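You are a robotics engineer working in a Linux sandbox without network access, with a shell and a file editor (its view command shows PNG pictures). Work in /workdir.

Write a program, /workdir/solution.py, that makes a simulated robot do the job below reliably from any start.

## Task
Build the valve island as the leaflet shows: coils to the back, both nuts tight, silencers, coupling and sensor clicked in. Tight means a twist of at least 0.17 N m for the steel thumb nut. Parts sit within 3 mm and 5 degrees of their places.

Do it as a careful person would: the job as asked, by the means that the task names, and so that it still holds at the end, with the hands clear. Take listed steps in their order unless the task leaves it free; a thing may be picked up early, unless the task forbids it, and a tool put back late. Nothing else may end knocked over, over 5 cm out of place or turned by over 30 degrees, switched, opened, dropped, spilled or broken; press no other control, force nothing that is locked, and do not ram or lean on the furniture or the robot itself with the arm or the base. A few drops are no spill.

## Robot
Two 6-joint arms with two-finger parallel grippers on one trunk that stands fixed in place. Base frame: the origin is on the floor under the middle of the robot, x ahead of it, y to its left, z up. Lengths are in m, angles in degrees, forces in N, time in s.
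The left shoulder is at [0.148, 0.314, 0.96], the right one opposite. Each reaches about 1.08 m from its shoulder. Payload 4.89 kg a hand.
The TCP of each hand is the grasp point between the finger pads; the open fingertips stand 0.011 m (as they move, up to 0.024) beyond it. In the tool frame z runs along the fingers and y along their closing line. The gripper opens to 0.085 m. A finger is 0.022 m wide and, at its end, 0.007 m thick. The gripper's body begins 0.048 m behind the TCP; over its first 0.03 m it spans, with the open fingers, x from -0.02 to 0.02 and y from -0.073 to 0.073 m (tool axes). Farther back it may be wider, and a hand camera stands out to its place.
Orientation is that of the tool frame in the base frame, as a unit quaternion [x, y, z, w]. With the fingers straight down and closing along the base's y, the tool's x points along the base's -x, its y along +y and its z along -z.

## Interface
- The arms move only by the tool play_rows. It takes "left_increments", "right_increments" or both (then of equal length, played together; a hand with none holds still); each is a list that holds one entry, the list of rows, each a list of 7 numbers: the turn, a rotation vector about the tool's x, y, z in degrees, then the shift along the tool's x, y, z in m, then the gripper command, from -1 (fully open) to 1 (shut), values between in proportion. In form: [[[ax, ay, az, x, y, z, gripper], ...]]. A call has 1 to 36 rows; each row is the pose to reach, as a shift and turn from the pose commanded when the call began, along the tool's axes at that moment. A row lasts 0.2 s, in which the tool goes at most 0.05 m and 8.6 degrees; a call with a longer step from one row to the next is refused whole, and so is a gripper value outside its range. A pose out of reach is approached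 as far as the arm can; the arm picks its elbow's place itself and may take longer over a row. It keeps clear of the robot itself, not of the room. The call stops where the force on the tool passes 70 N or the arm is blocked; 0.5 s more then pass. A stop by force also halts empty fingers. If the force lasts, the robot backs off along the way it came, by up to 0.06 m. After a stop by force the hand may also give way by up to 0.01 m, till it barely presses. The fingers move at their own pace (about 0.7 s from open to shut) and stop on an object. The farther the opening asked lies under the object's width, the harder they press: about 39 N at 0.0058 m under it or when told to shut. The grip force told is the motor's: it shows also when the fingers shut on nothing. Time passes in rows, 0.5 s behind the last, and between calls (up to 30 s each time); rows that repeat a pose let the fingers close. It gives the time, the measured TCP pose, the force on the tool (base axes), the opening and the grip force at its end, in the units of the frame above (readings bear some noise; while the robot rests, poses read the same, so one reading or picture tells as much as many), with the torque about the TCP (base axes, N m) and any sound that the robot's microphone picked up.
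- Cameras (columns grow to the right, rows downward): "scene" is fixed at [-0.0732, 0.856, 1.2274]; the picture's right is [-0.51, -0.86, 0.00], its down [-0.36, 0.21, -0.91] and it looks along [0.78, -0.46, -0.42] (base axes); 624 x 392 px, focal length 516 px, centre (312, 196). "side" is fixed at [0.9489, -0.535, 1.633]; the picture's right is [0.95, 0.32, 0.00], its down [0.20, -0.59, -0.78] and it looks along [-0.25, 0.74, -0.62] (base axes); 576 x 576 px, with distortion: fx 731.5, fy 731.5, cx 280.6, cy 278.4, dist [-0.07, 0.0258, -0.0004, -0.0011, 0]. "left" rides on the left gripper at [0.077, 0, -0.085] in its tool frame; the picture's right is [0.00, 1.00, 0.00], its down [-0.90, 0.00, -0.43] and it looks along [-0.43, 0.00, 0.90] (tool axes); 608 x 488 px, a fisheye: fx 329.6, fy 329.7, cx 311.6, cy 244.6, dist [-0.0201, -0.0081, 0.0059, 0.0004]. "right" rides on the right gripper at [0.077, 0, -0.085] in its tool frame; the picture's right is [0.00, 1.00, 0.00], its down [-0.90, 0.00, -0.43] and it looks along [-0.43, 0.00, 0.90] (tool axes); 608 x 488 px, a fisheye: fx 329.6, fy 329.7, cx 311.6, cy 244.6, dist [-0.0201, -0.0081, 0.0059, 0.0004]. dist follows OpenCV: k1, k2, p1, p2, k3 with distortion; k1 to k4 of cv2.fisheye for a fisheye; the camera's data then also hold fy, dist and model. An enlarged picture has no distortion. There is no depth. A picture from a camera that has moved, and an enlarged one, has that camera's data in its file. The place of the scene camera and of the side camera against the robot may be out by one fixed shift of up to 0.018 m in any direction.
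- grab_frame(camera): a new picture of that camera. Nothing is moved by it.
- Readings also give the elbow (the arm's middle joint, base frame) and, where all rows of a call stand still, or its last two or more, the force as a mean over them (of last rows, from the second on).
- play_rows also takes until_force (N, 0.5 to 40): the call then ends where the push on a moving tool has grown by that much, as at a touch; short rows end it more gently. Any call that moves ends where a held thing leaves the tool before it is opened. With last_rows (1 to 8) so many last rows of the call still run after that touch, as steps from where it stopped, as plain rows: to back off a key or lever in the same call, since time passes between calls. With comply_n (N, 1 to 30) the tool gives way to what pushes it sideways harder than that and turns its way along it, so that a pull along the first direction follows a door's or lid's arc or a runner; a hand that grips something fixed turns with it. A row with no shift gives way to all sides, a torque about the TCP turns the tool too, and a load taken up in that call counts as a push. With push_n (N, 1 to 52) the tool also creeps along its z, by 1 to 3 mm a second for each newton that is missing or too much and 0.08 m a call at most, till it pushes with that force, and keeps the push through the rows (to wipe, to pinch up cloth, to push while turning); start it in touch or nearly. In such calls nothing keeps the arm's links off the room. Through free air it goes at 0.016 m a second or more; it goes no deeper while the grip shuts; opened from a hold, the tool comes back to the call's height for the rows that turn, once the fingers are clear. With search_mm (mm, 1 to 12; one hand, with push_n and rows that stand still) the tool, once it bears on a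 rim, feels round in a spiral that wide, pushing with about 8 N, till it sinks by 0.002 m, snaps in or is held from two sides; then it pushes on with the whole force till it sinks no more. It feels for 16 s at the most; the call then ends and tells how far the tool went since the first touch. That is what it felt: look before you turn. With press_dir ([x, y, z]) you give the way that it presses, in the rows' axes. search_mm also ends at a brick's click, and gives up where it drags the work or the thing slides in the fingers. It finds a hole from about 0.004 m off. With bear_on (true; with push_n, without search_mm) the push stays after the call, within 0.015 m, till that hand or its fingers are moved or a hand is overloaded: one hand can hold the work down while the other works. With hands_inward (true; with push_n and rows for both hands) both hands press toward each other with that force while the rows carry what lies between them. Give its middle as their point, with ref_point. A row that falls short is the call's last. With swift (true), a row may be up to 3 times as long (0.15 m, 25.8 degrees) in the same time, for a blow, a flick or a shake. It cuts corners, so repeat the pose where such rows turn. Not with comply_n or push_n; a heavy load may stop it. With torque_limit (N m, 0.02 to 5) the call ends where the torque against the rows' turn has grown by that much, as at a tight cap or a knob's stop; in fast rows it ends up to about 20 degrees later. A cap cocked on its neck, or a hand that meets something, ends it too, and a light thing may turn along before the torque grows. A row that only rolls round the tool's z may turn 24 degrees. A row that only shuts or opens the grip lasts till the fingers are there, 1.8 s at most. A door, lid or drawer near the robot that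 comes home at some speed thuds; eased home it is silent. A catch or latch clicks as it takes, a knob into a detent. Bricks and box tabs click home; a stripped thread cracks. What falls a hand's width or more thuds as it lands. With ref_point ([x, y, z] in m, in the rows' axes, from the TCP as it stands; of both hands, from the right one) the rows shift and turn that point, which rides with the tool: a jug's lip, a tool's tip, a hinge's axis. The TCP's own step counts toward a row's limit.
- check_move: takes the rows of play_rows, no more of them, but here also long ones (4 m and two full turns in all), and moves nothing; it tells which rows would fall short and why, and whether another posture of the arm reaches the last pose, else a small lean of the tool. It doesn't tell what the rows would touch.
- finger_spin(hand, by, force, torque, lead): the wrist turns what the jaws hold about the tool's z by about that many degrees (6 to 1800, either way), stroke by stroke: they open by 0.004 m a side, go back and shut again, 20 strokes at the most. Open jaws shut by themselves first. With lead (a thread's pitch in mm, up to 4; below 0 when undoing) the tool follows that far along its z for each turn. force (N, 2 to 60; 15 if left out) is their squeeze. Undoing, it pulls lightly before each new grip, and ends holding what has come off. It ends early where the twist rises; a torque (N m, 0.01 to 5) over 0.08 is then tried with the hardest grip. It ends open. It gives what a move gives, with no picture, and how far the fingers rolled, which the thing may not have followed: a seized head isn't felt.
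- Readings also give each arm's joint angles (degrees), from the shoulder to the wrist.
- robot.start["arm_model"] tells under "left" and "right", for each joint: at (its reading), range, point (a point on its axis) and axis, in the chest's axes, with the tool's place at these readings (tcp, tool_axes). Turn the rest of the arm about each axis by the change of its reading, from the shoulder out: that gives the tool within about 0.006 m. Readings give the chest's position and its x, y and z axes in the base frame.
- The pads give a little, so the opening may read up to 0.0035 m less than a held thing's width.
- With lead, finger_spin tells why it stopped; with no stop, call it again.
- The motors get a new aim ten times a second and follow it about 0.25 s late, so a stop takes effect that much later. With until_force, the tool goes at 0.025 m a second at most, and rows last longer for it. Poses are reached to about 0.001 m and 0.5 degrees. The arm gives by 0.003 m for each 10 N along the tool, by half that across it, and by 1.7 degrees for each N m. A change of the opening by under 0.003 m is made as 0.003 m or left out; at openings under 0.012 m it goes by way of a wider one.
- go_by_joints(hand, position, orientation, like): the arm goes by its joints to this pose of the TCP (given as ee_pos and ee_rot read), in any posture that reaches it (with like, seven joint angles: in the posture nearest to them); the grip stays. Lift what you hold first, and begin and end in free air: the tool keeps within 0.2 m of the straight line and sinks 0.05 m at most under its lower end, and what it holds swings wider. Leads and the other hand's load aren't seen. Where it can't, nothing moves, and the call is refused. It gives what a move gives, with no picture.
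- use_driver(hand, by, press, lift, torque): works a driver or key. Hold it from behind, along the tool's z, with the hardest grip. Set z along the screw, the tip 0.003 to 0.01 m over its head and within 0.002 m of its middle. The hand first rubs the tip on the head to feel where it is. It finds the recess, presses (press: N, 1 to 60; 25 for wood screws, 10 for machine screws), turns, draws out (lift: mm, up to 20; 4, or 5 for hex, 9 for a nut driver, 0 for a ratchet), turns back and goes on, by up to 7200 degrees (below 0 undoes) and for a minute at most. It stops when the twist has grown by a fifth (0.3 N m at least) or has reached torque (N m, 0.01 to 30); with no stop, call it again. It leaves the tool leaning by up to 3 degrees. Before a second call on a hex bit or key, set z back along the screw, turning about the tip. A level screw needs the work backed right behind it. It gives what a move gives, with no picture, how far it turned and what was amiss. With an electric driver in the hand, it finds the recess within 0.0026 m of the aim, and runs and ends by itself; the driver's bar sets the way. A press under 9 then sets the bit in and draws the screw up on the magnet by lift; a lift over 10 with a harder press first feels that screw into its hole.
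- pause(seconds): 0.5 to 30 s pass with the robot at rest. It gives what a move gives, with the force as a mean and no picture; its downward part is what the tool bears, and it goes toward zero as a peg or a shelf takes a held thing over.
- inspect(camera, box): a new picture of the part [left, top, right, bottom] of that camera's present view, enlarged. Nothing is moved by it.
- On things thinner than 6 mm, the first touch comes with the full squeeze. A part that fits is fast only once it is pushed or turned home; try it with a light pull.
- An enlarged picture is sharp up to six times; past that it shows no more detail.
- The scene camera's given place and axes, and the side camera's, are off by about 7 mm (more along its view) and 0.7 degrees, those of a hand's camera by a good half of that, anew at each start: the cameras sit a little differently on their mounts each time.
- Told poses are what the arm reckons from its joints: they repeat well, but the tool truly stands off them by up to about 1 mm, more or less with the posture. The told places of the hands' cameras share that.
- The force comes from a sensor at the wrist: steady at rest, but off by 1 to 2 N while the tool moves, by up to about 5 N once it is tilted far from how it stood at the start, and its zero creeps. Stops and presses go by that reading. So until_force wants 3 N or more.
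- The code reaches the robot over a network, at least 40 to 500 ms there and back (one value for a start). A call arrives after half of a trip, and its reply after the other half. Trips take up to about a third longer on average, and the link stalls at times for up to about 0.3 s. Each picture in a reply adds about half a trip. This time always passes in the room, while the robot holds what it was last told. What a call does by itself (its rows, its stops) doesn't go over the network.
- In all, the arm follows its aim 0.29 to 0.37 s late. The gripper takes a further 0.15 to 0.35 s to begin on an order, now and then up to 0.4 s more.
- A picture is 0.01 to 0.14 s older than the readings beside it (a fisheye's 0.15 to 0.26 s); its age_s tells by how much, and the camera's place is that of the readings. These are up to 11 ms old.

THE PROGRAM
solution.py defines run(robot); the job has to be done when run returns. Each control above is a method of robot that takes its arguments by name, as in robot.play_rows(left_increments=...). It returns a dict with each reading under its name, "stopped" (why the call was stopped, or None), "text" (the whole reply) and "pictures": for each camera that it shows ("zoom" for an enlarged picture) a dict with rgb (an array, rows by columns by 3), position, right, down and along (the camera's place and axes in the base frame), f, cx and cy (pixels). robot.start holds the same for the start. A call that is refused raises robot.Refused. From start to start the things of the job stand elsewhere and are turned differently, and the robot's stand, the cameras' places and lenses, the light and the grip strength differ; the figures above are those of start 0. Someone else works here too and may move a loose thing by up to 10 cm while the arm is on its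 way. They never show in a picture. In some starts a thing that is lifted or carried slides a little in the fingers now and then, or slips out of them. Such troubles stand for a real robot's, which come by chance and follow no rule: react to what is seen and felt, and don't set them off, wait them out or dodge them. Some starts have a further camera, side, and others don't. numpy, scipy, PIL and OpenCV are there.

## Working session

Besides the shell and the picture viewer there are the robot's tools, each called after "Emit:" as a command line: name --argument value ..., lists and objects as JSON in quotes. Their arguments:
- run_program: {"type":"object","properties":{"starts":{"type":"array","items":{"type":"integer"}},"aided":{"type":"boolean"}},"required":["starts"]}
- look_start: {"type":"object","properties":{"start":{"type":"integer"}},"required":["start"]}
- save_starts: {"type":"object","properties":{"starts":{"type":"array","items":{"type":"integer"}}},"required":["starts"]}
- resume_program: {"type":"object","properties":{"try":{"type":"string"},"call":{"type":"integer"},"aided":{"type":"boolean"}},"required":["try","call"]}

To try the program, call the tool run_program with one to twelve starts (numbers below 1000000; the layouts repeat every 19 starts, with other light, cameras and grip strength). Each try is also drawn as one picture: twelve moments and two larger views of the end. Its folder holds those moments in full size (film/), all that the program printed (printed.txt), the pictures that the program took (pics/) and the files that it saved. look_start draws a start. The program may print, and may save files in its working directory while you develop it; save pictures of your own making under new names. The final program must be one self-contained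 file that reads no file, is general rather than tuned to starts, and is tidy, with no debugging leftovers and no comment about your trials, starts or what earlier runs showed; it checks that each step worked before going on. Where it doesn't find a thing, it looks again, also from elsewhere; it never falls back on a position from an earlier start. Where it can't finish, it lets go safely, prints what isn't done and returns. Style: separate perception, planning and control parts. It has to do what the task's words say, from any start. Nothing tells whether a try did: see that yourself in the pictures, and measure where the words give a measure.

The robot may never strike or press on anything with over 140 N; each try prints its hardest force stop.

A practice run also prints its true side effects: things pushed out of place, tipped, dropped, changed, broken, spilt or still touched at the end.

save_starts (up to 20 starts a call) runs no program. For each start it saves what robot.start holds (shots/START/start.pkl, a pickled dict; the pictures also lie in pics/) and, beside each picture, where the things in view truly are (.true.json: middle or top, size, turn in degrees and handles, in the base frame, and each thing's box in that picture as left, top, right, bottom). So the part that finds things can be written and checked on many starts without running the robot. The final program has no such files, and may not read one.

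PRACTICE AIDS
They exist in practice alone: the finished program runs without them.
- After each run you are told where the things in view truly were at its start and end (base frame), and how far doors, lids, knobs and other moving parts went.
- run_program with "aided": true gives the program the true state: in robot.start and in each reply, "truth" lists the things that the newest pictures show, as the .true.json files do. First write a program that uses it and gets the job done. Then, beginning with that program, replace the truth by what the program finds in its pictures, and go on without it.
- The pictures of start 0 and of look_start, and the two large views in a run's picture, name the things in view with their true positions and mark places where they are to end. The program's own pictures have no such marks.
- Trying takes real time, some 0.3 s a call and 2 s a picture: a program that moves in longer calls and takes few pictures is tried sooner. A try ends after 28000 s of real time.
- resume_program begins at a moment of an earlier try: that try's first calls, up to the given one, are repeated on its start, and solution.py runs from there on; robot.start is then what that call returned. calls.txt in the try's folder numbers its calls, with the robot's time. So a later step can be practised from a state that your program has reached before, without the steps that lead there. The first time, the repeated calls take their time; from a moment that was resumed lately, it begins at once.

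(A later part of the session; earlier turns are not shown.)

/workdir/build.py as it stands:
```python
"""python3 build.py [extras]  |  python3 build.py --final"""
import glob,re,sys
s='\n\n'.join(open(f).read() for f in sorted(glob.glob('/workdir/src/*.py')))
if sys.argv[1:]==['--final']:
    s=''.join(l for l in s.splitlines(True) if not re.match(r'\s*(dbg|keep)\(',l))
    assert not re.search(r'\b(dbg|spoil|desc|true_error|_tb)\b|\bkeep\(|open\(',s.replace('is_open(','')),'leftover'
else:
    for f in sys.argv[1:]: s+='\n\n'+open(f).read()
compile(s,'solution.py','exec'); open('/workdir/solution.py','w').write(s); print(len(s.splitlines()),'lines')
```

```bash
cd /workdir && cat src/c_view.py; sed -n 1,182p src/d_find.py
```

```text
# ======================================================================================
# Perception: pictures, and shapes fitted to them
# ======================================================================================

BENCH_COLOUR = np.array([85, 108, 96])

# The ranges of View.chroma that count as each colour.
COLOURS = {
    "black": ((-0.10, 0.15), (-0.10, 0.15), (-9, -0.30)),
    "pale": ((-0.06, 0.12), (-0.11, 0.05), (-0.45, 9)),
    "brass": ((-0.03, 0.35), (-1.10, -0.45), (-9, 9)),
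    "yellow": ((0.05, 0.32), (-2.50, -0.70), (-9, 9)),
    "orange": ((0.40, 0.85), (-0.65, -0.26), (-9, 9)),
    "red": ((0.50, 2.00), (-0.18, 0.10), (-9, 9)),
    "green": ((-2.00, -0.42), (-1.00, -0.25), (-9, 9)),
    "blue": ((-1.00, -0.15), (0.30, 1.50), (-9, 9)),
}
LOOKALIKES = {"pale": "black", "brass": "yellow", "orange": "red", "red": "orange"}
NO_SHIFT = np.zeros((1, 3))


class Camera:
    """Where a camera sits on its carrier, and its colour balance; both are refined during the job."""

    def __init__(self, mount):
        self.mount = mount
        self.gains = np.ones(3, np.float32)


def told_camera_pose(picture):
    axes = np.column_stack([picture["right"], picture["down"], picture["along"]])
    return frame(picture["position"], Rotation.from_matrix(axes).as_matrix())


def sample(image, uv):
    """The image's values at pixel places of any shape; zero outside."""
    flat = uv.reshape(-1, 2).astype(np.float32)
    grid = np.pad(flat, ((0, -len(flat) % 1024 + 1024), (0, 0))).reshape(-1, 1024, 2)
    values = cv2.remap(image, grid, None, cv2.INTER_LINEAR, borderMode=cv2.BORDER_CONSTANT)
    return values.reshape(-1, *image.shape[2:])[:len(flat)].reshape(*uv.shape[:-1], *image.shape[2:])


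def ramp(x, zero, one):
    return np.clip((x - zero) / (one - zero), 0, 1)


class View:
    """One picture, taken by a camera whose carrier (the tool, or the room) had the given pose."""

    def __init__(self, picture, camera, carrier, opening=None):
        self.picture, self.camera, self.carrier, self.opening = picture, camera, carrier, opening
        self.rgb = np.asarray(picture["rgb"])
        self.f = picture["f"]
        self._maps = {}

    @property
    def pose(self):
        return self.carrier @ self.camera.mount

    @property
    def eye(self):
        return self.pose[:3, 3]

    @property
    def hand(self):
        return hand_shape(round(self.opening / MM), with_camera=False)

    def pixels(self, local):
        """Pixel places of points given in the camera's frame."""
        flat = local[..., :2] / np.maximum(local[..., 2:], 1e-4)
        if self.picture.get("model") == "fisheye":
            radius = np.maximum(np.linalg.norm(flat, axis=-1, keepdims=True), 1e-9)
            theta = np.arctan(radius)
            bulge = sum(k * theta ** (2 * i + 2) for i, k in enumerate(self.picture["dist"]))
            flat = flat / radius * theta * (1 + bulge)
        return flat * self.f + [self.picture["cx"], self.picture["cy"]]

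    def project(self, points):
        return self.pixels(carry(inverse(self.pose), points))

    def scale(self, point):
        """Pixels to the metre at that point."""
        return self.f / np.linalg.norm(point - self.eye)

    def shows(self, point):
        """Whether the point is in the picture and not behind the hand."""
        return carry(inverse(self.pose), point)[2] > 0.02 and sample(self.clear, self.project(point[None]))[0] > 0.5

    def silhouette(self, solids, pose):
        mask = np.zeros(self.rgb.shape[:2], np.uint8)
        to_camera = inverse(self.pose) @ pose
        for solid in solids:
            local = carry(to_camera, solid.wire)
            local = local[local[:, 2] > 0.15 * np.linalg.norm(local, axis=1)]
            if len(local) > 2:
                cv2.fillConvexPoly(mask, cv2.convexHull(self.pixels(local).round().astype(np.int32)), 1)
        return mask

    @cached_property
    def inside(self):
        mask = np.zeros(self.rgb.shape[:2], np.float32)
        mask[4:-4, 4:-4] = ndimage.maximum_filter(self.rgb.max(2), 5)[4:-4, 4:-4] > 0
        return ndimage.minimum_filter(mask, 5)

    @cached_property
    def clear(self):
        """One where the picture shows the room and not the hand itself."""
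        if self.opening is None:
            return self.inside
        hand = self.silhouette(self.hand.solids, self.carrier)
        return self.inside * (1 - ndimage.maximum_filter(hand, 1 + 2 * round(self.f * 0.02)))

    @cached_property
    def tones(self):
        return cv2.GaussianBlur(np.log(self.rgb.astype(np.float32) + 25), (0, 0), 0.9)

    def directions(self, level):
        """Edge directions (as doubled angles, of length one on a clear edge) of the picture shrunk by 2 ** level."""
        if level not in self._maps:
            small = self.tones
            for _ in range(level):
                small = cv2.pyrDown(small)
            small = cv2.GaussianBlur(small, (0, 0), 0.6)
            gx, gy = (cv2.Sobel(small, cv2.CV_32F, *order) / 2.6 for order in ((1, 0), (0, 1)))
            xx, yy, xy = (gx * gx).sum(2), (gy * gy).sum(2), (gx * gy).sum(2)
            self._maps[level] = np.dstack([xx - yy, 2 * xy]) / (xx + yy + 0.2 ** 2)[..., None]
        return self._maps[level]

    def likeness(self, name):
        """How much each pixel looks like the named colour, from 0 to 255."""
        if name not in self._maps:
            limits = zip(self.chroma(), COLOURS[name], (0.07, 0.07, 0.2))
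            shares = [ramp(np.minimum(x - low, high - x), -soft, 0) for x, (low, high), soft in limits]
            self._maps[name] = (255 * np.min(shares, 0)).astype(np.uint8)
        return self._maps[name]

    def chroma(self):
        """Logarithms of red over green and of blue over green, and of the brightness against the bench's."""
        balanced = cv2.GaussianBlur(self.rgb.astype(np.float32), (0, 0), 1.0) * self.camera.gains
        r, g, b = logs = np.moveaxis(np.log(balanced + 8), 2, 0)
        return r - g, b - g, logs.max(0) - np.float32(np.log(BENCH_COLOUR[1] + 8))

    def edge_offsets(self, uv, normals, reach):
        """How far along each normal the nearest clear edge lies (pixels), and how clear it is."""
        steps = np.arange(-reach - 1, reach + 2)
        along = normals[:, ::-1] * [1, -1]
        profile = sum(sample(self.tones, (uv + k * along)[:, None] + steps[:, None] * normals[:, None])
                      for k in (-1.5, 0, 1.5)) / 3
        slope = np.linalg.norm(profile[:, 2:] - profile[:, :-2], axis=2)
        peaks = (slope[:, 1:-1] >= slope[:, 2:]) & (slope[:, 1:-1] > slope[:, :-2])
        merit = peaks * slope[:, 1:-1] / (slope[:, 1:-1] + 0.25) * np.exp(-(steps[2:-2] / reach) ** 2)
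        best, rows = merit.argmax(1), np.arange(len(uv))
        before, peak, after = (slope[rows, best + k] for k in range(3))
        between = 0.5 * (before - after) / np.minimum(before - 2 * peak + after, -1e-6)
        clearness = ramp(peak, 0.03, 0.12) * (merit.max(1) > 0)
        return steps[2:-2][best] + np.clip(between, -0.5, 0.5), clearness


def uncovered(view, shape, pose, points, covers):
    """Which of the shape's points are not hidden by any of the covers, which are pairs of shape and pose."""
    keep = np.ones(len(points), bool)
    sight = np.linspace(carry(pose, shape.centre), view.eye, 40)
    for cover, cover_pose in covers:
        back = inverse(cover_pose)
        if np.linalg.norm(carry(back, sight) - cover.centre, axis=1).min() < cover.radius + shape.radius + 5 * MM:
            keep &= ~cover.hides(carry(back @ pose, points), carry(back, view.eye))
    return keep


def outline(view, shape, pose, covers=()):
    """The shape's edges as the view should show them: points in the shape's frame, pixels, normals, lengths."""
    edges = shape.edges(carry(inverse(pose), view.eye))
    keep = uncovered(view, shape, pose, edges[0], covers)
    points, tangents, lengths = (column[keep] for column in edges)
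    uv = view.project(carry(pose, points))
    along = (view.project(carry(pose, points + tangents * 1e-4)) - uv) / 1e-4
    return points, uv, unit(along)[:, ::-1] * [1, -1], lengths * np.linalg.norm(along, axis=1)


@dataclass
class EdgeMatch:
    """Points of a shape and the picture edges that were found for them."""
    view: View
    points: np.ndarray
    normals: np.ndarray
    found: np.ndarray
    weights: np.ndarray
    expected: float

    def misses(self, pose):
        return np.sum((self.view.project(carry(pose, self.points)) - self.found) * self.normals, 1)


def match_edges(view, shape, pose, reach, covers=(), held=False):
    """Looks for the shape's edges within reach (metres) of where they should be, but not behind the covers."""
    points, uv, normals, lengths = outline(view, shape, pose, covers)
    keep = sample(view.inside if held else view.clear, uv) > 0.99
    scale = view.scale(carry(pose, shape.centre))
    offsets, clearness = view.edge_offsets(uv[keep], normals[keep], max(3, round(reach * scale)))
    shares = np.minimum(lengths[keep] / scale / shape.step, 1)
    return EdgeMatch(view, points[keep], normals[keep], uv[keep] + offsets[:, None] * normals[keep],
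                     clearness * shares, shares.sum())


@dataclass
class Fit:
    pose: np.ndarray
    support: float      # the share of the expected edges that the pictures show there
    colour: float       # the share of the expected colours that they show there
    seen: float         # how many times over all the pictures together had it in view

    @property
    def rating(self):
        return self.support * min(1.0, 0.1 + 1.2 * self.colour) * min(1.0, self.seen / 0.8)


def refine(shape, pose, views, spread, reaches=(3 * MM, 2 * MM, MM, 0.5 * MM), prior=None, axes=None, **options):
    """Moves the shape onto the pictures' edges.

    spread tells how far it may leave the prior pose: along the three axes (MM) and about them (degrees).
    """
    prior = pose if prior is None else prior
    pivot = frame(carry(prior, shape.centre), None if axes is None else axes[:3, :3])
    relative = inverse(pivot) @ prior
    sigma = np.asarray(spread, float) * ([MM] * 3 + [DEG] * 3)
    start = inverse(pivot) @ pose @ inverse(relative)
    state = np.r_[start[:3, 3], rotvec(start)]

    def posed(six):
        return pivot @ twist(six) @ relative

    for reach in np.repeat(reaches, 2):
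        matches = [match_edges(view, shape, posed(state), reach, **options) for view in views]
        scales = np.concatenate([np.full(len(m.points), m.view.scale(pivot[:3, 3])) for m in matches])
        weights = np.concatenate([m.weights for m in matches])

        def misses(six):
            return np.concatenate([m.misses(posed(six)) for m in matches])

        miss = misses(state)
        slopes = np.stack([(misses(state + step) - miss) / 1e-5 for step in np.eye(6) * 1e-5], 1)
        noise = np.hypot(0.7, 0.2 * MM * scales)
        change = np.zeros(6)
        for width in (1.0, 0.6, 0.4, 0.3):
            excess = (miss + slopes @ change) / np.maximum(width * reach * scales, 0.8)
            w = weights / noise ** 2 / (1 + excess ** 2) ** 2
            change = np.linalg.solve(slopes.T * w @ slopes / 4 + np.diag(sigma ** -2),
                                     -slopes.T * w @ miss / 4 - state / sigma ** 2)
        state = state + change
    close = np.abs(miss + slopes @ change) < np.maximum(1.0, 0.45 * MM * scales)
    expected = sum(m.expected for m in matches)
    agreeing, seen = sum(colour_scores(view, shape, posed(state), NO_SHIFT, **options) for view in views)[:, 0]
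    colour = (agreeing + 5 * MM ** 2) / (seen + 5 * MM ** 2)
    eyes = carry(inverse(pose), [view.eye for view in views])
    whole = np.mean([np.minimum(shape.edges(eye)[2] / shape.step, 1).sum() for eye in eyes])
    return Fit(posed(state), (weights * close).sum() / max(expected, 1), colour, expected / whole)


def edge_scores(view, shape, pose, shifts, blur, covers=(), held=False):
    """For each shift of the shape: the length (metres) of its edges that agree with the picture's, and that in view."""
    to_camera, scale = inverse(view.pose), view.scale(carry(pose, shape.centre))
    points, _, normals, lengths = outline(view, shape, pose, covers)
    uv = view.pixels(carry(to_camera @ pose, points) + (shifts @ to_camera[:3, :3].T)[:, None])
    level = int(np.clip(np.round(np.log2(blur * scale / 1.3)), 0, 4))
    doubled = np.c_[normals[:, 0] ** 2 - normals[:, 1] ** 2, 2 * normals[:, 0] * normals[:, 1]]
    weights = sample(view.inside if held else view.clear, uv) * lengths / scale
    agreement = np.sum(sample(view.directions(level), uv / 2 ** level) * doubled, 2)
    return np.array([(weights * agreement).sum(1), weights.sum(1)])


def colour_scores(view, shape, pose, shifts, covers=(), held=False):
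    """For each shift of the shape: the area of its coloured faces that shows their colour, and that in view."""
    to_camera = inverse(view.pose)
    faces = shape.faces(carry(inverse(pose), view.eye), pose[2, :3])
    keep = uncovered(view, shape, pose, faces[0], covers)
    points, areas, names = (column[keep] for column in faces)
    uv = view.pixels(carry(to_camera @ pose, points) + (shifts @ to_camera[:3, :3].T)[:, None])
    weights = sample(view.inside if held else view.clear, uv) * areas
    agreement = np.zeros_like(weights)
    for name in set(names):
        agreement[:, names == name] = sample(view.likeness(name), uv[:, names == name]) / 255
    return np.array([(weights * agreement).sum(1), weights.sum(1)])


def share_of(scores):
    agreeing, seen = sum(scores)
    return agreeing / np.maximum(seen, 0.6 * seen.max() + 1e-12)


def best_shift(shape, pose, views, shifts, blur, **options):
    """The merit and the pose of the shift at which edges and colours agree best with the pictures."""
    edge = share_of(edge_scores(view, shape, pose, shifts, blur, **options) for view in views)
    merit = edge + 0.7 * share_of(colour_scores(view, shape, pose, shifts, **options) for view in views)
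    return merit.max(), shifted(pose, shifts[merit.argmax()])
# ======================================================================================
# Perception: the manifold, the camera's mount and the loose parts
# ======================================================================================

def manifold_guesses(views, bench_height, count=2):
    """Rough poses of the manifold, best first: a bright plate of its size with darker ground all round."""
    cell, cells = 5 * MM, 300
    offsets = (np.arange(cells) - cells / 2) * cell
    grid = np.stack([*np.meshgrid(offsets, offsets), np.zeros((cells, cells))], -1)
    middle = frame([0.6, 0.2, bench_height - BENCH * MM])
    flats, hits, guesses = [], [], []
    for view in views:
        uv = view.project(carry(middle, grid))
        seen, tone = sample(view.clear, uv), sample(view.tones[..., 0], uv)
        flats.append(np.dstack([seen, seen * tone, seen * tone ** 2]))
    for yaw in range(0, 180, 3):
        spin = cv2.getRotationMatrix2D((cells / 2, cells / 2), yaw, 1)
        merit = sum(plate_merit(cv2.warpAffine(flat, spin, (cells, cells))) for flat in flats)
        hits.append((merit.max(), middle @ turn("z", yaw) @ frame(grid[np.unravel_index(merit.argmax(), merit.shape)])))
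    for _, pose in sorted(hits, key=lambda hit: -hit[0]):
        if len(guesses) < count and all(gap(pose, other)[0] > 0.12 for other in guesses):
            guesses.append(pose if pose[:2, 1] @ pose[:2, 3] > 0 else pose @ turn("z", 180))
    return guesses


def plate_merit(flat):
    """Rates each cell of a top view (seen, tone, squared tone) as the middle of the manifold."""
    def patch(size, shift=(0, 0)):
        sums = np.roll(cv2.blur(flat, size), shift, (1, 0))
        seen = np.maximum(sums[..., 0], 1e-3)
        return sums[..., 1] / seen, sums[..., 2] / seen, seen

    top, square, seen = patch((61, 13))
    sides = [patch((61, 3), (0, s * 11)) for s in (-1, 1)] + [patch((4, 13), (s * 36, 0)) for s in (-1, 1)]
    contrast = np.min([np.where(part > 0.3, top - tone, 9) for tone, _, part in sides], 0)
    uneven = np.sqrt(np.maximum(square - top ** 2, 0))
    return np.clip(contrast - uneven, 0, 0.6) * seen * (seen > 0.5) * np.mean([side[2] for side in sides], 0)


def square_grid(half, step):
    offsets = np.arange(-round(half / step), round(half / step) + 1) * step
    return np.array([(x, y, 0) for x in offsets for y in offsets])


def lock_on_manifold(view, guess, reach):
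    """The manifold as this one picture shows it, from a guess that may be off by reach (metres)."""
    shifts = square_grid(reach, 2.5 * MM) @ view.pose[:3, :3].T
    middle, towards = guess[:3, 3], view.eye - guess[:3, 3]
    hits = []
    for nearer in np.arange(-reach, reach + MM, 8 * MM):
        for yaw in np.arange(-2, 3) * reach / (15 * MM):
            pose = frame(middle + unit(towards) * nearer, guess[:3, :3]) @ turn("z", yaw)
            merit = edge_scores(view, MANIFOLD, pose, shifts, 2.5 * MM)[0]
            hits.append((merit.max(), shifted(pose, shifts[merit.argmax()])))
    best = sorted(hits, key=lambda hit: -hit[0])[:3]
    fits = [refine(MANIFOLD, pose, [view], (30, 30, 30, 1.5, 1.5, 5), (5 * MM, 3 * MM, 2 * MM, MM)) for _, pose in best]
    return max(fits, key=lambda fit: fit.support)


def manifold_nearby(view, manifold, covers=()):
    """The manifold as a close picture shows it, with the small errors of the arm's posture and of the camera."""
    shifts = square_grid(2.5 * MM, 0.5 * MM)
    merit = share_of([edge_scores(view, MANIFOLD, manifold, shifts, 0.7 * MM, covers)])
    start = shifted(manifold, shifts[np.argmax(merit - 0.03 * np.sum(shifts ** 2, 1) / MM ** 2)])
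    return refine(MANIFOLD, start, [view], (0.7, 0.7, 0.4, 0.1, 0.1, 0.2), (MM, 0.7 * MM, 0.5 * MM),
                  prior=manifold, covers=covers)


def calibrate(camera, views, poses):
    """Finds the camera's true mount, and returns the one manifold pose that agrees with all the views."""
    manifold = frame(np.mean([pose[:3, 3] for pose in poses], 0)) @ turn("z", heading(poses[0]))
    for _ in range(2):
        matches = [match_edges(view, MANIFOLD, pose, 1.5 * MM) for view, pose in zip(views, poses)]
        mount, start = camera.mount, manifold

        def misses(x):
            camera.mount = mount @ twist(x[:6])
            pose = start @ twist(np.r_[x[6:9], 0, 0, x[9]])
            return np.concatenate([m.misses(pose) * m.weights for m in matches] + [x[:6] * 50])

        x = least_squares(misses, np.zeros(10), x_scale=1e-3).x
        x = least_squares(misses, x, x_scale=1e-3, loss="cauchy", f_scale=0.5).x
        misses(x)
        manifold = start @ twist(np.r_[x[6:9], 0, 0, x[9]])
        poses = [manifold] * len(views)
    return manifold


def balance_colours(camera, views, manifold):
    """Sets the camera's gains so that the bench has its known colour."""
    points = carry(manifold, square_grid(0.2, 0.01) * [1.7, 1, 1] + [0, 0, BENCH * MM])
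    pixels = [sample(view.rgb, uv)[sample(view.clear, uv) > 0.99] for view in views for uv in [view.project(points)]]
    camera.gains = (BENCH_COLOUR / np.median(np.vstack(pixels), 0)).astype(np.float32)


def find_leaflet(views, manifold):
    """The leaflet stands behind the manifold and faces the robot."""
    shifts = np.array([(x, y, 0) for x in range(-180, 181, 5) for y in range(-70, 71, 5)]) * MM @ manifold[:3, :3].T
    hits = []
    for yaw in (-4, 0, 4):
        guess = manifold @ at_mm(0, 160, BENCH) @ turn("z", yaw) @ turn("x", -LEAFLET_LEAN)
        merit = sum(edge_scores(view, LEAFLET, guess, shifts, 5 * MM)[0] for view in views)
        merit *= share_of(colour_scores(view, LEAFLET, guess, shifts) for view in views)
        hits.append((merit.max(), shifted(guess, shifts[merit.argmax()])))
    _, pose = max(hits, key=lambda hit: hit[0])
    return refine(LEAFLET, pose, views, (20, 20, 1, 0.5, 0.2, 5), (10 * MM, 6 * MM, 3 * MM, 2 * MM), axes=manifold)


class TopView:
    """Several pictures seen as maps of level planes, on a grid in the manifold's frame."""

    CELL = 2.5 * MM

    def __init__(self, views, manifold, bounds):
        self.views, self.manifold = views, manifold
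        x0, x1, y0, y1 = np.array(bounds) * MM
        self.grid = np.dstack(np.meshgrid(np.arange(x0, x1, self.CELL), np.arange(y0, y1, self.CELL), 0.0))

    def unexplained(self, view, colour, known):
        """Two layers: how much the picture shows the colour apart from known things, and where it could do so."""
        seen = view.clear * (1 - view.silhouette([OTHER_LEAFLET], self.manifold))
        alike = {colour, LOOKALIKES.get(colour, colour)}
        if colour == "pale":
            seen *= view.silhouette([box(*WORKTOP, BENCH - 1, BENCH)], self.manifold)
        for shape, pose in known:
            mask = view.silhouette([s for s in shape.solids if alike & {s.top, s.side}], pose)
            if shape is MANIFOLD and colour == "black":
                mask *= 1 - view.silhouette(shape.solids[:1], pose)
            seen *= 1 - cv2.dilate(mask, np.ones((3, 3)))
        return np.dstack([seen * view.likeness(colour) / 255, seen])

    def colour_maps(self, colour, heights, known):
        """How much each cell shows the colour at each height."""
        points = carry(self.manifold, self.grid + np.multiply.outer(heights, UP)[:, None, None]).astype(np.float32)
        total = sum(sample(self.unexplained(view, colour, known), view.project(points)) for view in self.views)
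        return total[..., 0] / np.maximum(total[..., 1], 0.8)

    def patches(self, colour, size, heights, known, count):
        """Frames on the likeliest patches of that colour and size."""
        yaws = np.arange(0, 180, 7 * MM / size.max() / DEG) if np.ptp(size) > 4 * MM else [0]
        offsets = square_grid(np.linalg.norm(size) / 2 + 8 * MM, self.CELL)
        side, kernels = round(len(offsets) ** 0.5), []
        for yaw in yaws:
            beyond = (np.abs(offsets @ turn("z", yaw)[:3, :2]) - size / 2).max(1).reshape(side, side).T
            inner, ring = beyond < -MM, (beyond > 2 * MM) & (beyond < 8 * MM)
            kernels.append((inner / inner.sum() - 0.6 * ring / ring.sum()).astype(np.float32))
        hits = []
        for height, layer in zip(heights, self.colour_maps(colour, heights, known)):
            merits = np.array([cv2.filter2D(layer, -1, kernel, borderType=cv2.BORDER_CONSTANT) for kernel in kernels])
            merit = merits.max(0)
            for row, column in np.argwhere((merit > 0.12) & (merit == cv2.dilate(merit, np.ones((7, 7))))):
                local = frame(self.grid[row, column] + UP * height) @ turn("z", yaws[merits[:, row, column].argmax()])
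                hits.append((merit[row, column], self.manifold @ local))
        found = []
        for _, pose in sorted(hits, key=lambda hit: -hit[0]):
            if len(found) < count and all(np.linalg.norm((pose - other)[:2, 3]) > 14 * MM for other in found):
                found.append(pose)
        return found


def is_level(pose):
    return np.abs(pose[2, :3]).max() > np.cos(2 * DEG)


def fit_part(kind, guesses, views, covers, reach=12 * MM):
    """The best fit of a part near any of the guessed poses."""
    centre = carry(guesses[0], kind.shape.centre)
    views = [view for view in views if any(view.shows(p) for p in [centre, *carry(guesses[0], kind.shape.ends)])]
    views = sorted(views, key=lambda view: -view.scale(centre) * view.shows(centre))[:4]
    if not views:
        return Fit(guesses[0], 0, 0, 0)
    step = reach / 4
    shifts = np.vstack([square_grid(reach, step) + UP * level * step for level in (-4, -2, 0, 2, 4)])
    hits = [best_shift(kind.shape, guess, views, shifts, step, covers=covers) for guess in guesses]
    reaches, fits = (max(1.5 * step, 3 * MM), 2 * MM, MM, 0.5 * MM), []
    for _, pose in sorted(hits, key=lambda hit: -hit[0])[:3]:
        fit = refine(kind.shape, pose, views, (6, 6, 6, 0.3, 0.3, 10), reaches, covers=covers)
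        tilted = refine(kind.shape, fit.pose, views, (6, 6, 6, 10, 10, 10), reaches, covers=covers)
        fits.append(fit if is_level(fit.pose) and fit.rating > tilted.rating - 0.05 else tilted)
        if fits[-1].rating > 0.8 and len(fits) > 1:
            break
    return max(fits, key=lambda fit: fit.rating)
```

```bash
cd /workdir && cp -r src /tmp/src_029 && cat dev/drop3.py && python3 build.py dev/log.py dev/drop3.py; df -h /workdir | tail -1
```

```text
DROP_P={"gasket":0.2,"thumb nut":0.5,"coupling":0.5,"sensor":0.4,"silencer":0.35,"hold-down bar":0.4}
_seen_parts=set(); _real_pick=Fitter.pick; _rng=[]; _armed=[]
def _pick(job,part,place):
    plan=_real_pick(job,part,place)
    if not _rng: _rng.append(np.random.default_rng(int(job.scene.manifold[0,3]*1e7)))
    first=id(part) not in _seen_parts; _seen_parts.add(id(part)); _armed.clear()
    if first and _rng[0].random()<DROP_P.get(part.kind.name,0.3): _armed.append(job)
    return plan
Fitter.pick=_pick
_real_play=Arm.play
def _play(arm,poses,**options):
    if not (_armed and _armed[0].held and not options and len(poses)>6): return _real_play(arm,poses,**options)
    job=_armed.pop(); k=int(len(poses)*_rng[0].random()*0.92)
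    poses=(poses+poses[-1:]*5)[:k+5]
    if len(poses)>36:
        n=len(poses)-20; _real_play(arm,poses[:n]); poses=poses[n:]; k-=n
    grip=float(np.clip(1-2*(job.width+0.016)/FULL_OPENING,-1,1))
    steps=[inverse(arm.commanded)@p for p in poses]
    rows=[[*map(float,rotvec(s)/DEG),*map(float,s[:3,3]),1.0 if i<k else grip] for i,s in enumerate(steps)]
    arm.note(ask(arm.robot,'play_rows',left_increments=[rows]),poses[-1])
    dbg('DROPPED',job.held.kind.name,desc(inverse(job.scene.manifold)@poses[k+2]@job.in_hand))
    _real_play(arm,[arm.commanded]*4)
    return 'hook'
Arm.play=_play
2646 lines
/dev/vda        252G  8.7G   73G  11% /
```

Emit:
run_program --starts '[11414,11415,11417,11401,11404,11409,11411,11413]'

```text
start 11414: the program ran to its end; ended at 2434 s after 764 calls; force stops 0; side effects: none; picture: runs/030_start11414/film.png
truly, at the start (base frame, m): valve gasket middle [0.468, 0.509, 0.722], turned -56.0 degrees; blue valve middle [0.858, 0.209, 0.74], turned -20.0 degrees; valve gasket middle [0.547, 0.437, 0.736], turned -36.0 degrees; red valve middle [0.381, 0.563, 0.74], turned -50.0 degrees; valve gasket middle [0.591, 0.405, 0.736], turned -42.0 degrees; yellow valve middle [0.79, 0.276, 0.74], turned 127.0 degrees; valve gasket middle [0.625, 0.366, 0.736], turned -45.0 degrees; green valve middle [0.451, 0.757, 0.74], turned -39.0 degrees; hold down bar middle [0.729, 0.561, 0.725], turned 136.0 degrees; steel thumb nut middle [0.697, 0.371, 0.728], turned -108.0 degrees; steel thumb nut middle [0.585, 0.313, 0.728], turned 157.0 degrees; exhaust silencer middle [0.677, 0.288, 0.741], turned -137.0 degrees; exhaust silencer middle [0.637, 0.301, 0.741], turned 71.0 degrees; supply coupling middle [0.501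, 0.613, 0.739], turned 35.0 degrees; pressure sensor middle [0.559, 0.661, 0.742], turned -115.0 degrees; clamp arm middle [0.308, 0.725, 0.727], turned -45.0 degrees
truly, at the end (base frame, m): valve gasket middle [0.669, 0.523, 0.756], turned -45.0 degrees; blue valve middle [0.643, 0.562, 0.778], turned -45.0 degrees; valve gasket middle [0.637, 0.556, 0.756], turned -45.0 degrees; red valve middle [0.675, 0.53, 0.778], turned -44.0 degrees; valve gasket middle [0.732, 0.46, 0.756], turned -45.0 degrees; yellow valve middle [0.707, 0.498, 0.778], turned -45.0 degrees; valve gasket middle [0.701, 0.492, 0.756], turned -45.0 degrees; green valve middle [0.739, 0.466, 0.778], turned -45.0 degrees; hold down bar middle [0.685, 0.508, 0.797], turned -45.0 degrees; steel thumb nut middle [0.608, 0.584, 0.81], turned -170.0 degrees; steel thumb nut middle [0.761, 0.431, 0.809], turned 153.0 degrees; exhaust silencer middle [0.801, 0.422, 0.763], turned -47.0 degrees; exhaust silencer middle [0.77, 0.391, 0.763], turned -45.0 degrees; supply coupling middle [0.568, 0.593, 0.761], turned 70.0 degrees; pressure sensor middle [0.599, 0.624, 0.764], turned -166.0 degrees; leaflet middle [0.789, 0.686, 0.863], turned -46.0 degrees
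making room: the hold-down bar slipped out of the fingers
making room: stopped in row 5 (left hand): the held thing left the tool; the commanded pose is now the measured one
blue valve: hook
green valve: hook
back silencer: hook
back silencer: hook
front silencer: stopped in row 11 (left hand): the held thing left the tool; the commanded pose is now the measured one
front silencer: the silencer slipped out of the fingers
sensor: hook
coupling: hook
left nut: hook

start 11415: the program ran to its end; ended at 1876 s after 645 calls; force stops 1, the hardest at 73 N; side effects: none; picture: runs/030_start11415/film.png
truly, at the start (base frame, m): valve gasket middle [0.488, 0.469, 0.731], turned -53.0 degrees; blue valve middle [0.608, 0.302, 0.74], turned -137.0 degrees; valve gasket middle [0.553, 0.441, 0.736], turned -45.0 degrees; red valve middle [0.369, 0.661, 0.74], turned -146.0 degrees; valve gasket middle [0.583, 0.398, 0.736], turned -44.0 degrees; yellow valve middle [0.721, 0.247, 0.74], turned -102.0 degrees; valve gasket middle [0.626, 0.368, 0.736], turned -45.0 degrees; green valve middle [0.461, 0.612, 0.74], turned -101.0 degrees; hold down bar middle [0.723, 0.593, 0.725], turned 125.0 degrees; steel thumb nut middle [0.839, 0.242, 0.728], turned 97.0 degrees; steel thumb nut middle [0.801, 0.322, 0.728], turned 172.0 degrees; exhaust silencer middle [0.695, 0.392, 0.741], turned -52.0 degrees; exhaust silencer middle [0.723, 0.327, 0.741], turned 13.0 degrees; supply coupling middle [0.451, 0.503, 0.739], turned -33.0 degrees; pressure sensor middle [0.564, 0.848, 0.742], turned -99.0 degrees; clamp arm middle [0.308, 0.725, 0.727], turned -45.0 degrees
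truly, at the end (base frame, m): valve gasket middle [0.733, 0.46, 0.756], turned 135.0 degrees; blue valve middle [0.644, 0.563, 0.778], turned -45.0 degrees; valve gasket middle [0.637, 0.556, 0.756], turned 135.0 degrees; red valve middle [0.675, 0.531, 0.778], turned -44.0 degrees; valve gasket middle [0.669, 0.524, 0.756], turned -45.0 degrees; yellow valve middle [0.707, 0.499, 0.778], turned -45.0 degrees; valve gasket middle [0.701, 0.491, 0.756], turned -45.0 degrees; green valve middle [0.739, 0.467, 0.778], turned -45.0 degrees; hold down bar middle [0.684, 0.508, 0.797], turned 135.0 degrees; steel thumb nut middle [0.608, 0.584, 0.813], turned 86.0 degrees; steel thumb nut middle [0.858, 0.271, 0.728], turned -147.0 degrees; exhaust silencer middle [0.801, 0.422, 0.763], turned -105.0 degrees; exhaust silencer middle [0.77, 0.391, 0.763], turned 76.0 degrees; supply coupling middle [0.568, 0.593, 0.761], turned -43.0 degrees; pressure sensor middle [0.599, 0.624, 0.764], turned -106.0 degrees; leaflet middle [0.849, 0.656, 0.863], turned -48.0 degrees
yellow valve: hook
green valve: stopped in row 9 (left hand): the force on the tool passed its limit at 73 N (the readings are from after the stop); the commanded pose is now the measured one
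green valve: hook
left nut: hook
left nut: the fingers did not close on the thumb nut as planned
right nut: hook
right nut: the thumb nut is caught on something
right nut: the thumb nut is caught on something
right nut: the thumb nut is caught on something
right nut: the thumb nut is caught on something
right nut: the thumb nut is caught on something
Stopped: the right nut could not be built in.
Not done: right nut, tightening the nuts

start 11417: the program ran to its end; ended at 2158 s after 650 calls; force stops 0; side effects: none; picture: runs/030_start11417/film.png
truly, at the start (base frame, m): valve gasket middle [0.495, 0.457, 0.733], turned -44.0 degrees; blue valve middle [0.809, 0.228, 0.74], turned -76.0 degrees; valve gasket middle [0.554, 0.441, 0.736], turned -44.0 degrees; red valve middle [0.455, 0.637, 0.74], turned 98.0 degrees; valve gasket middle [0.682, 0.354, 0.722], turned -45.0 degrees; yellow valve middle [1.022, 0.398, 0.74], turned -25.0 degrees; valve gasket middle [0.629, 0.369, 0.736], turned -49.0 degrees; green valve middle [0.476, 0.533, 0.74], turned 103.0 degrees; hold down bar middle [0.717, 0.603, 0.725], turned -48.0 degrees; steel thumb nut middle [0.888, 0.294, 0.728], turned 22.0 degrees; steel thumb nut middle [1.034, 0.511, 0.728], turned 115.0 degrees; exhaust silencer middle [0.64, 0.435, 0.741], turned -45.0 degrees; exhaust silencer middle [0.71, 0.301, 0.741], turned -127.0 degrees; supply coupling middle [0.671, 0.866, 0.739], turned 25.0 degrees; pressure sensor middle [0.519, 0.666, 0.742], turned -47.0 degrees; clamp arm middle [0.308, 0.725, 0.727], turned -45.0 degrees
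truly, at the end (base frame, m): valve gasket middle [0.701, 0.492, 0.756], turned -45.0 degrees; blue valve middle [0.643, 0.562, 0.778], turned -46.0 degrees; valve gasket middle [0.669, 0.524, 0.756], turned -45.0 degrees; red valve middle [0.675, 0.53, 0.778], turned -46.0 degrees; valve gasket middle [0.637, 0.556, 0.756], turned -45.0 degrees; yellow valve middle [0.707, 0.498, 0.778], turned -46.0 degrees; valve gasket middle [0.733, 0.46, 0.756], turned -45.0 degrees; green valve middle [0.739, 0.466, 0.778], turned -46.0 degrees; hold down bar middle [0.685, 0.508, 0.797], turned -45.0 degrees; steel thumb nut middle [0.608, 0.584, 0.809], turned -60.0 degrees; steel thumb nut middle [0.761, 0.431, 0.81], turned 65.0 degrees; exhaust silencer middle [0.801, 0.422, 0.763], turned -108.0 degrees; exhaust silencer middle [0.77, 0.391, 0.763], turned 16.0 degrees; supply coupling middle [0.568, 0.593, 0.761], turned -40.0 degrees; pressure sensor middle [0.599, 0.624, 0.764], turned 24.0 degrees; leaflet middle [0.835, 0.676, 0.863], turned -43.0 degrees
gasket 2: hook
blue valve: hook
red valve: hook
green valve: hook
back silencer: hook
back silencer: hook
coupling: hook
right nut: the fingers did not close on the thumb nut as planned
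right nut: hook

start 11401: the program ran to its end; ended at 1817 s after 556 calls; force stops 0; side effects: none; picture: runs/030_start11401/film.png
truly, at the start (base frame, m): valve gasket middle [0.482, 0.503, 0.722], turned -60.0 degrees; blue valve middle [0.724, 0.318, 0.74], turned 43.0 degrees; valve gasket middle [0.559, 0.447, 0.736], turned -29.0 degrees; red valve middle [0.439, 0.577, 0.74], turned -133.0 degrees; valve gasket middle [0.59, 0.405, 0.736], turned -45.0 degrees; yellow valve middle [0.996, 0.455, 0.74], turned -140.0 degrees; valve gasket middle [0.666, 0.357, 0.722], turned -37.0 degrees; green valve middle [0.582, 0.854, 0.74], turned -39.0 degrees; hold down bar middle [0.742, 0.571, 0.725], turned -50.0 degrees; steel thumb nut middle [0.793, 0.244, 0.728], turned -161.0 degrees; steel thumb nut middle [0.812, 0.301, 0.728], turned 41.0 degrees; exhaust silencer middle [0.784, 0.33, 0.741], turned 104.0 degrees; exhaust silencer middle [0.934, 0.332, 0.741], turned -123.0 degrees; supply coupling middle [0.434, 0.668, 0.739], turned -122.0 degrees; pressure sensor middle [0.503, 0.633, 0.742], turned 18.0 degrees; yellow air fitting middle [0.292, 0.815, 0.743], turned -45.0 degrees
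truly, at the end (base frame, m): valve gasket middle [0.733, 0.46, 0.756], turned 135.0 degrees; blue valve middle [0.643, 0.562, 0.778], turned -45.0 degrees; valve gasket middle [0.637, 0.556, 0.756], turned -45.0 degrees; red valve middle [0.675, 0.531, 0.778], turned -45.0 degrees; valve gasket middle [0.669, 0.524, 0.756], turned -45.0 degrees; yellow valve middle [0.707, 0.499, 0.778], turned -46.0 degrees; valve gasket middle [0.7, 0.492, 0.756], turned -45.0 degrees; green valve middle [0.739, 0.466, 0.778], turned -45.0 degrees; hold down bar middle [0.685, 0.508, 0.797], turned -45.0 degrees; steel thumb nut middle [0.608, 0.584, 0.81], turned -177.0 degrees; steel thumb nut middle [0.761, 0.431, 0.81], turned 118.0 degrees; exhaust silencer middle [0.801, 0.422, 0.763], turned 75.0 degrees; exhaust silencer middle [0.77, 0.391, 0.763], turned 78.0 degrees; supply coupling middle [0.568, 0.593, 0.761], turned -169.0 degrees; pressure sensor middle [0.599, 0.624, 0.764], turned 76.0 degrees; leaflet middle [0.823, 0.687, 0.863], turned -47.0 degrees
gasket 3: hook
front silencer: hook
sensor: hook
coupling: hook
left nut: hook
left nut: hook

start 11404: the program ran to its end; ended at 2165 s after 686 calls; force stops 0; side effects: none; picture: runs/030_start11404/film.png
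truly, at the start (base frame, m): valve gasket middle [0.447, 0.437, 0.725], turned -47.0 degrees; blue valve middle [0.716, 0.245, 0.74], turned -80.0 degrees; valve gasket middle [0.482, 0.369, 0.736], turned -52.0 degrees; red valve middle [0.38, 0.579, 0.74], turned -67.0 degrees; valve gasket middle [0.524, 0.338, 0.736], turned -49.0 degrees; yellow valve middle [0.634, 0.157, 0.74], turned 47.0 degrees; valve gasket middle [0.557, 0.253, 0.722], turned -58.0 degrees; green valve middle [0.359, 0.681, 0.74], turned -27.0 degrees; hold down bar middle [0.706, 0.518, 0.725], turned -46.0 degrees; steel thumb nut middle [0.816, 0.221, 0.728], turned 123.0 degrees; steel thumb nut middle [0.639, 0.519, 0.728], turned 88.0 degrees; exhaust silencer middle [0.59, 0.532, 0.749], turned 50.0 degrees; exhaust silencer middle [0.619, 0.322, 0.741], turned 128.0 degrees; supply coupling middle [0.395, 0.462, 0.739], turned -104.0 degrees; pressure sensor middle [0.427, 0.51, 0.742], turned 56.0 degrees; leaflet middle [0.79, 0.58, 0.863], turned -44.0 degrees
truly, at the end (base frame, m): valve gasket middle [0.661, 0.39, 0.756], turned -45.0 degrees; blue valve middle [0.572, 0.491, 0.778], turned -45.0 degrees; valve gasket middle [0.598, 0.453, 0.756], turned -45.0 degrees; red valve middle [0.605, 0.46, 0.778], turned -45.0 degrees; valve gasket middle [0.566, 0.485, 0.756], turned -45.0 degrees; yellow valve middle [0.636, 0.428, 0.778], turned -45.0 degrees; valve gasket middle [0.63, 0.421, 0.756], turned -45.0 degrees; green valve middle [0.669, 0.396, 0.778], turned -46.0 degrees; hold down bar middle [0.614, 0.437, 0.797], turned 135.0 degrees; steel thumb nut middle [0.537, 0.513, 0.81], turned 165.0 degrees; steel thumb nut middle [0.69, 0.361, 0.81], turned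 74.0 degrees; exhaust silencer middle [0.73, 0.351, 0.763], turned -45.0 degrees; exhaust silencer middle [0.699, 0.32, 0.763], turned -106.0 degrees; supply coupling middle [0.497, 0.522, 0.761], turned -171.0 degrees; pressure sensor middle [0.528, 0.554, 0.764], turned 72.0 degrees; leaflet middle [0.79, 0.58, 0.863], turned -44.0 degrees
gasket 3: hook
gasket 4: hook
making room: hook
blue valve: hook
red valve: hook
green valve: hook
back silencer: hook
coupling: hook
left nut: hook

start 11409: the program ran to its end; ended at 2150 s after 637 calls; force stops 0; side effects: none; picture: runs/030_start11409/film.png
truly, at the start (base frame, m): valve gasket middle [0.507, 0.453, 0.732], turned -38.0 degrees; blue valve middle [1.03, 0.423, 0.74], turned 134.0 degrees; valve gasket middle [0.575, 0.463, 0.732], turned -44.0 degrees; red valve middle [0.48, 0.59, 0.74], turned 111.0 degrees; valve gasket middle [0.585, 0.399, 0.736], turned -51.0 degrees; yellow valve middle [0.809, 0.326, 0.74], turned -38.0 degrees; valve gasket middle [0.63, 0.374, 0.736], turned -28.0 degrees; green valve middle [0.424, 0.736, 0.74], turned -9.0 degrees; hold down bar middle [0.762, 0.586, 0.725], turned -45.0 degrees; steel thumb nut middle [0.819, 0.219, 0.728], turned -9.0 degrees; steel thumb nut middle [0.892, 0.278, 0.728], turned -118.0 degrees; exhaust silencer middle [0.697, 0.307, 0.741], turned 89.0 degrees; exhaust silencer middle [0.946, 0.326, 0.741], turned 64.0 degrees; supply coupling middle [0.753, 0.521, 0.747], turned -49.0 degrees; pressure sensor middle [0.524, 0.682, 0.742], turned 179.0 degrees; clamp arm middle [0.308, 0.725, 0.727], turned -45.0 degrees
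truly, at the end (base frame, m): valve gasket middle [0.732, 0.46, 0.756], turned -45.0 degrees; blue valve middle [0.643, 0.563, 0.778], turned -45.0 degrees; valve gasket middle [0.669, 0.523, 0.756], turned -45.0 degrees; red valve middle [0.675, 0.531, 0.778], turned -46.0 degrees; valve gasket middle [0.7, 0.492, 0.756], turned -45.0 degrees; yellow valve middle [0.707, 0.498, 0.778], turned -45.0 degrees; valve gasket middle [0.637, 0.556, 0.756], turned -45.0 degrees; green valve middle [0.739, 0.467, 0.778], turned -45.0 degrees; hold down bar middle [0.684, 0.508, 0.797], turned -45.0 degrees; steel thumb nut middle [0.761, 0.431, 0.81], turned -91.0 degrees; steel thumb nut middle [0.608, 0.584, 0.81], turned 104.0 degrees; exhaust silencer middle [0.801, 0.422, 0.763], turned 75.0 degrees; exhaust silencer middle [0.77, 0.391, 0.763], turned -105.0 degrees; supply coupling middle [0.568, 0.593, 0.761], turned 144.0 degrees; pressure sensor middle [0.599, 0.624, 0.764], turned -110.0 degrees; leaflet middle [0.874, 0.627, 0.863], turned -47.0 degrees
gasket 4: stopped in row 14 (left hand): the held thing left the tool; the commanded pose is now the measured one
making room: hook
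front silencer: hook
sensor: hook
left nut: hook
left nut: the fingers did not close on the thumb nut as planned
right nut: stopped in row 5 (left hand): the held thing left the tool; the commanded pose is now the measured one
right nut: stopped in row 5 (left hand): the held thing left the tool; the commanded pose is now the measured one
right nut: stopped in row 13 (left hand): the held thing left the tool; the commanded pose is now the measured one

start 11411: the program ran to its end; ended at 2119 s after 649 calls; force stops 0; side effects: none; picture: runs/030_start11411/film.png
truly, at the start (base frame, m): valve gasket middle [0.468, 0.508, 0.722], turned -42.0 degrees; blue valve middle [0.824, 0.224, 0.74], turned 80.0 degrees; valve gasket middle [0.531, 0.423, 0.733], turned -50.0 degrees; red valve middle [0.446, 0.741, 0.74], turned -147.0 degrees; valve gasket middle [0.516, 0.48, 0.736], turned -46.0 degrees; yellow valve middle [0.728, 0.342, 0.74], turned 60.0 degrees; valve gasket middle [0.597, 0.385, 0.725], turned -45.0 degrees; green valve middle [0.427, 0.588, 0.74], turned -98.0 degrees; hold down bar middle [0.756, 0.585, 0.725], turned -47.0 degrees; steel thumb nut middle [0.905, 0.316, 0.728], turned 117.0 degrees; steel thumb nut middle [0.831, 0.382, 0.728], turned 140.0 degrees; exhaust silencer middle [0.627, 0.458, 0.741], turned 136.0 degrees; exhaust silencer middle [0.652, 0.3, 0.741], turned -7.0 degrees; supply coupling middle [0.545, 0.671, 0.739], turned -21.0 degrees; pressure sensor middle [0.48, 0.819, 0.742], turned -99.0 degrees; clamp arm middle [0.308, 0.725, 0.727], turned -45.0 degrees
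truly, at the end (base frame, m): valve gasket middle [0.701, 0.492, 0.756], turned -45.0 degrees; blue valve middle [0.644, 0.563, 0.778], turned -46.0 degrees; valve gasket middle [0.668, 0.523, 0.756], turned -45.0 degrees; red valve middle [0.675, 0.531, 0.778], turned -45.0 degrees; valve gasket middle [0.732, 0.46, 0.756], turned -45.0 degrees; yellow valve middle [0.707, 0.498, 0.778], turned -45.0 degrees; valve gasket middle [0.636, 0.555, 0.756], turned -45.0 degrees; green valve middle [0.739, 0.467, 0.778], turned -45.0 degrees; hold down bar middle [0.684, 0.508, 0.797], turned -45.0 degrees; steel thumb nut middle [0.608, 0.584, 0.81], turned 149.0 degrees; steel thumb nut middle [0.761, 0.431, 0.81], turned -10.0 degrees; exhaust silencer middle [0.801, 0.422, 0.763], turned 13.0 degrees; exhaust silencer middle [0.77, 0.391, 0.763], turned 137.0 degrees; supply coupling middle [0.568, 0.593, 0.761], turned 77.0 degrees; pressure sensor middle [0.599, 0.624, 0.764], turned -165.0 degrees; leaflet middle [0.802, 0.699, 0.863], turned -42.0 degrees
red valve: hook
yellow valve: hook
green valve: hook
back silencer: hook
sensor: hook
coupling: hook
right nut: hook

start 11413: the program ran to its end; ended at 1526 s after 473 calls; force stops 0; side effects: none; picture: runs/030_start11413/film.png
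truly, at the start (base frame, m): valve gasket middle [0.512, 0.472, 0.736], turned -52.0 degrees; blue valve middle [0.767, 0.317, 0.74], turned -125.0 degrees; valve gasket middle [0.549, 0.435, 0.736], turned -40.0 degrees; red valve middle [0.469, 0.578, 0.74], turned -113.0 degrees; valve gasket middle [0.592, 0.408, 0.736], turned -43.0 degrees; yellow valve middle [0.996, 0.447, 0.74], turned 145.0 degrees; valve gasket middle [0.658, 0.333, 0.722], turned -47.0 degrees; green valve middle [0.475, 0.677, 0.74], turned -126.0 degrees; hold down bar middle [0.741, 0.581, 0.725], turned 145.0 degrees; steel thumb nut middle [0.861, 0.352, 0.728], turned -34.0 degrees; steel thumb nut middle [0.877, 0.226, 0.728], turned -96.0 degrees; exhaust silencer middle [0.855, 0.47, 0.741], turned -62.0 degrees; exhaust silencer middle [0.842, 0.412, 0.741], turned 148.0 degrees; supply coupling middle [0.597, 0.811, 0.739], turned -157.0 degrees; pressure sensor middle [0.425, 0.735, 0.742], turned 85.0 degrees; yellow air fitting middle [0.292, 0.815, 0.743], turned -45.0 degrees
truly, at the end (base frame, m): valve gasket middle [0.668, 0.524, 0.756], turned -45.0 degrees; blue valve middle [0.643, 0.562, 0.778], turned -45.0 degrees; valve gasket middle [0.637, 0.555, 0.756], turned -45.0 degrees; red valve middle [0.675, 0.53, 0.778], turned -45.0 degrees; valve gasket middle [0.701, 0.492, 0.756], turned -45.0 degrees; yellow valve middle [0.707, 0.498, 0.778], turned -46.0 degrees; valve gasket middle [0.732, 0.46, 0.756], turned -46.0 degrees; green valve middle [0.739, 0.466, 0.778], turned -45.0 degrees; hold down bar middle [0.685, 0.508, 0.797], turned 135.0 degrees; steel thumb nut middle [0.761, 0.431, 0.81], turned 59.0 degrees; steel thumb nut middle [0.608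, 0.584, 0.81], turned -71.0 degrees; exhaust silencer middle [0.801, 0.422, 0.763], turned -105.0 degrees; exhaust silencer middle [0.77, 0.391, 0.763], turned 143.0 degrees; supply coupling middle [0.568, 0.593, 0.761], turned 68.0 degrees; pressure sensor middle [0.599, 0.624, 0.764], turned 133.0 degrees; leaflet middle [0.844, 0.667, 0.863], turned -45.0 degrees
gasket 4: hook
yellow valve: the fingers did not close on the yellow valve as planned
front silencer: hook
coupling: hook
```

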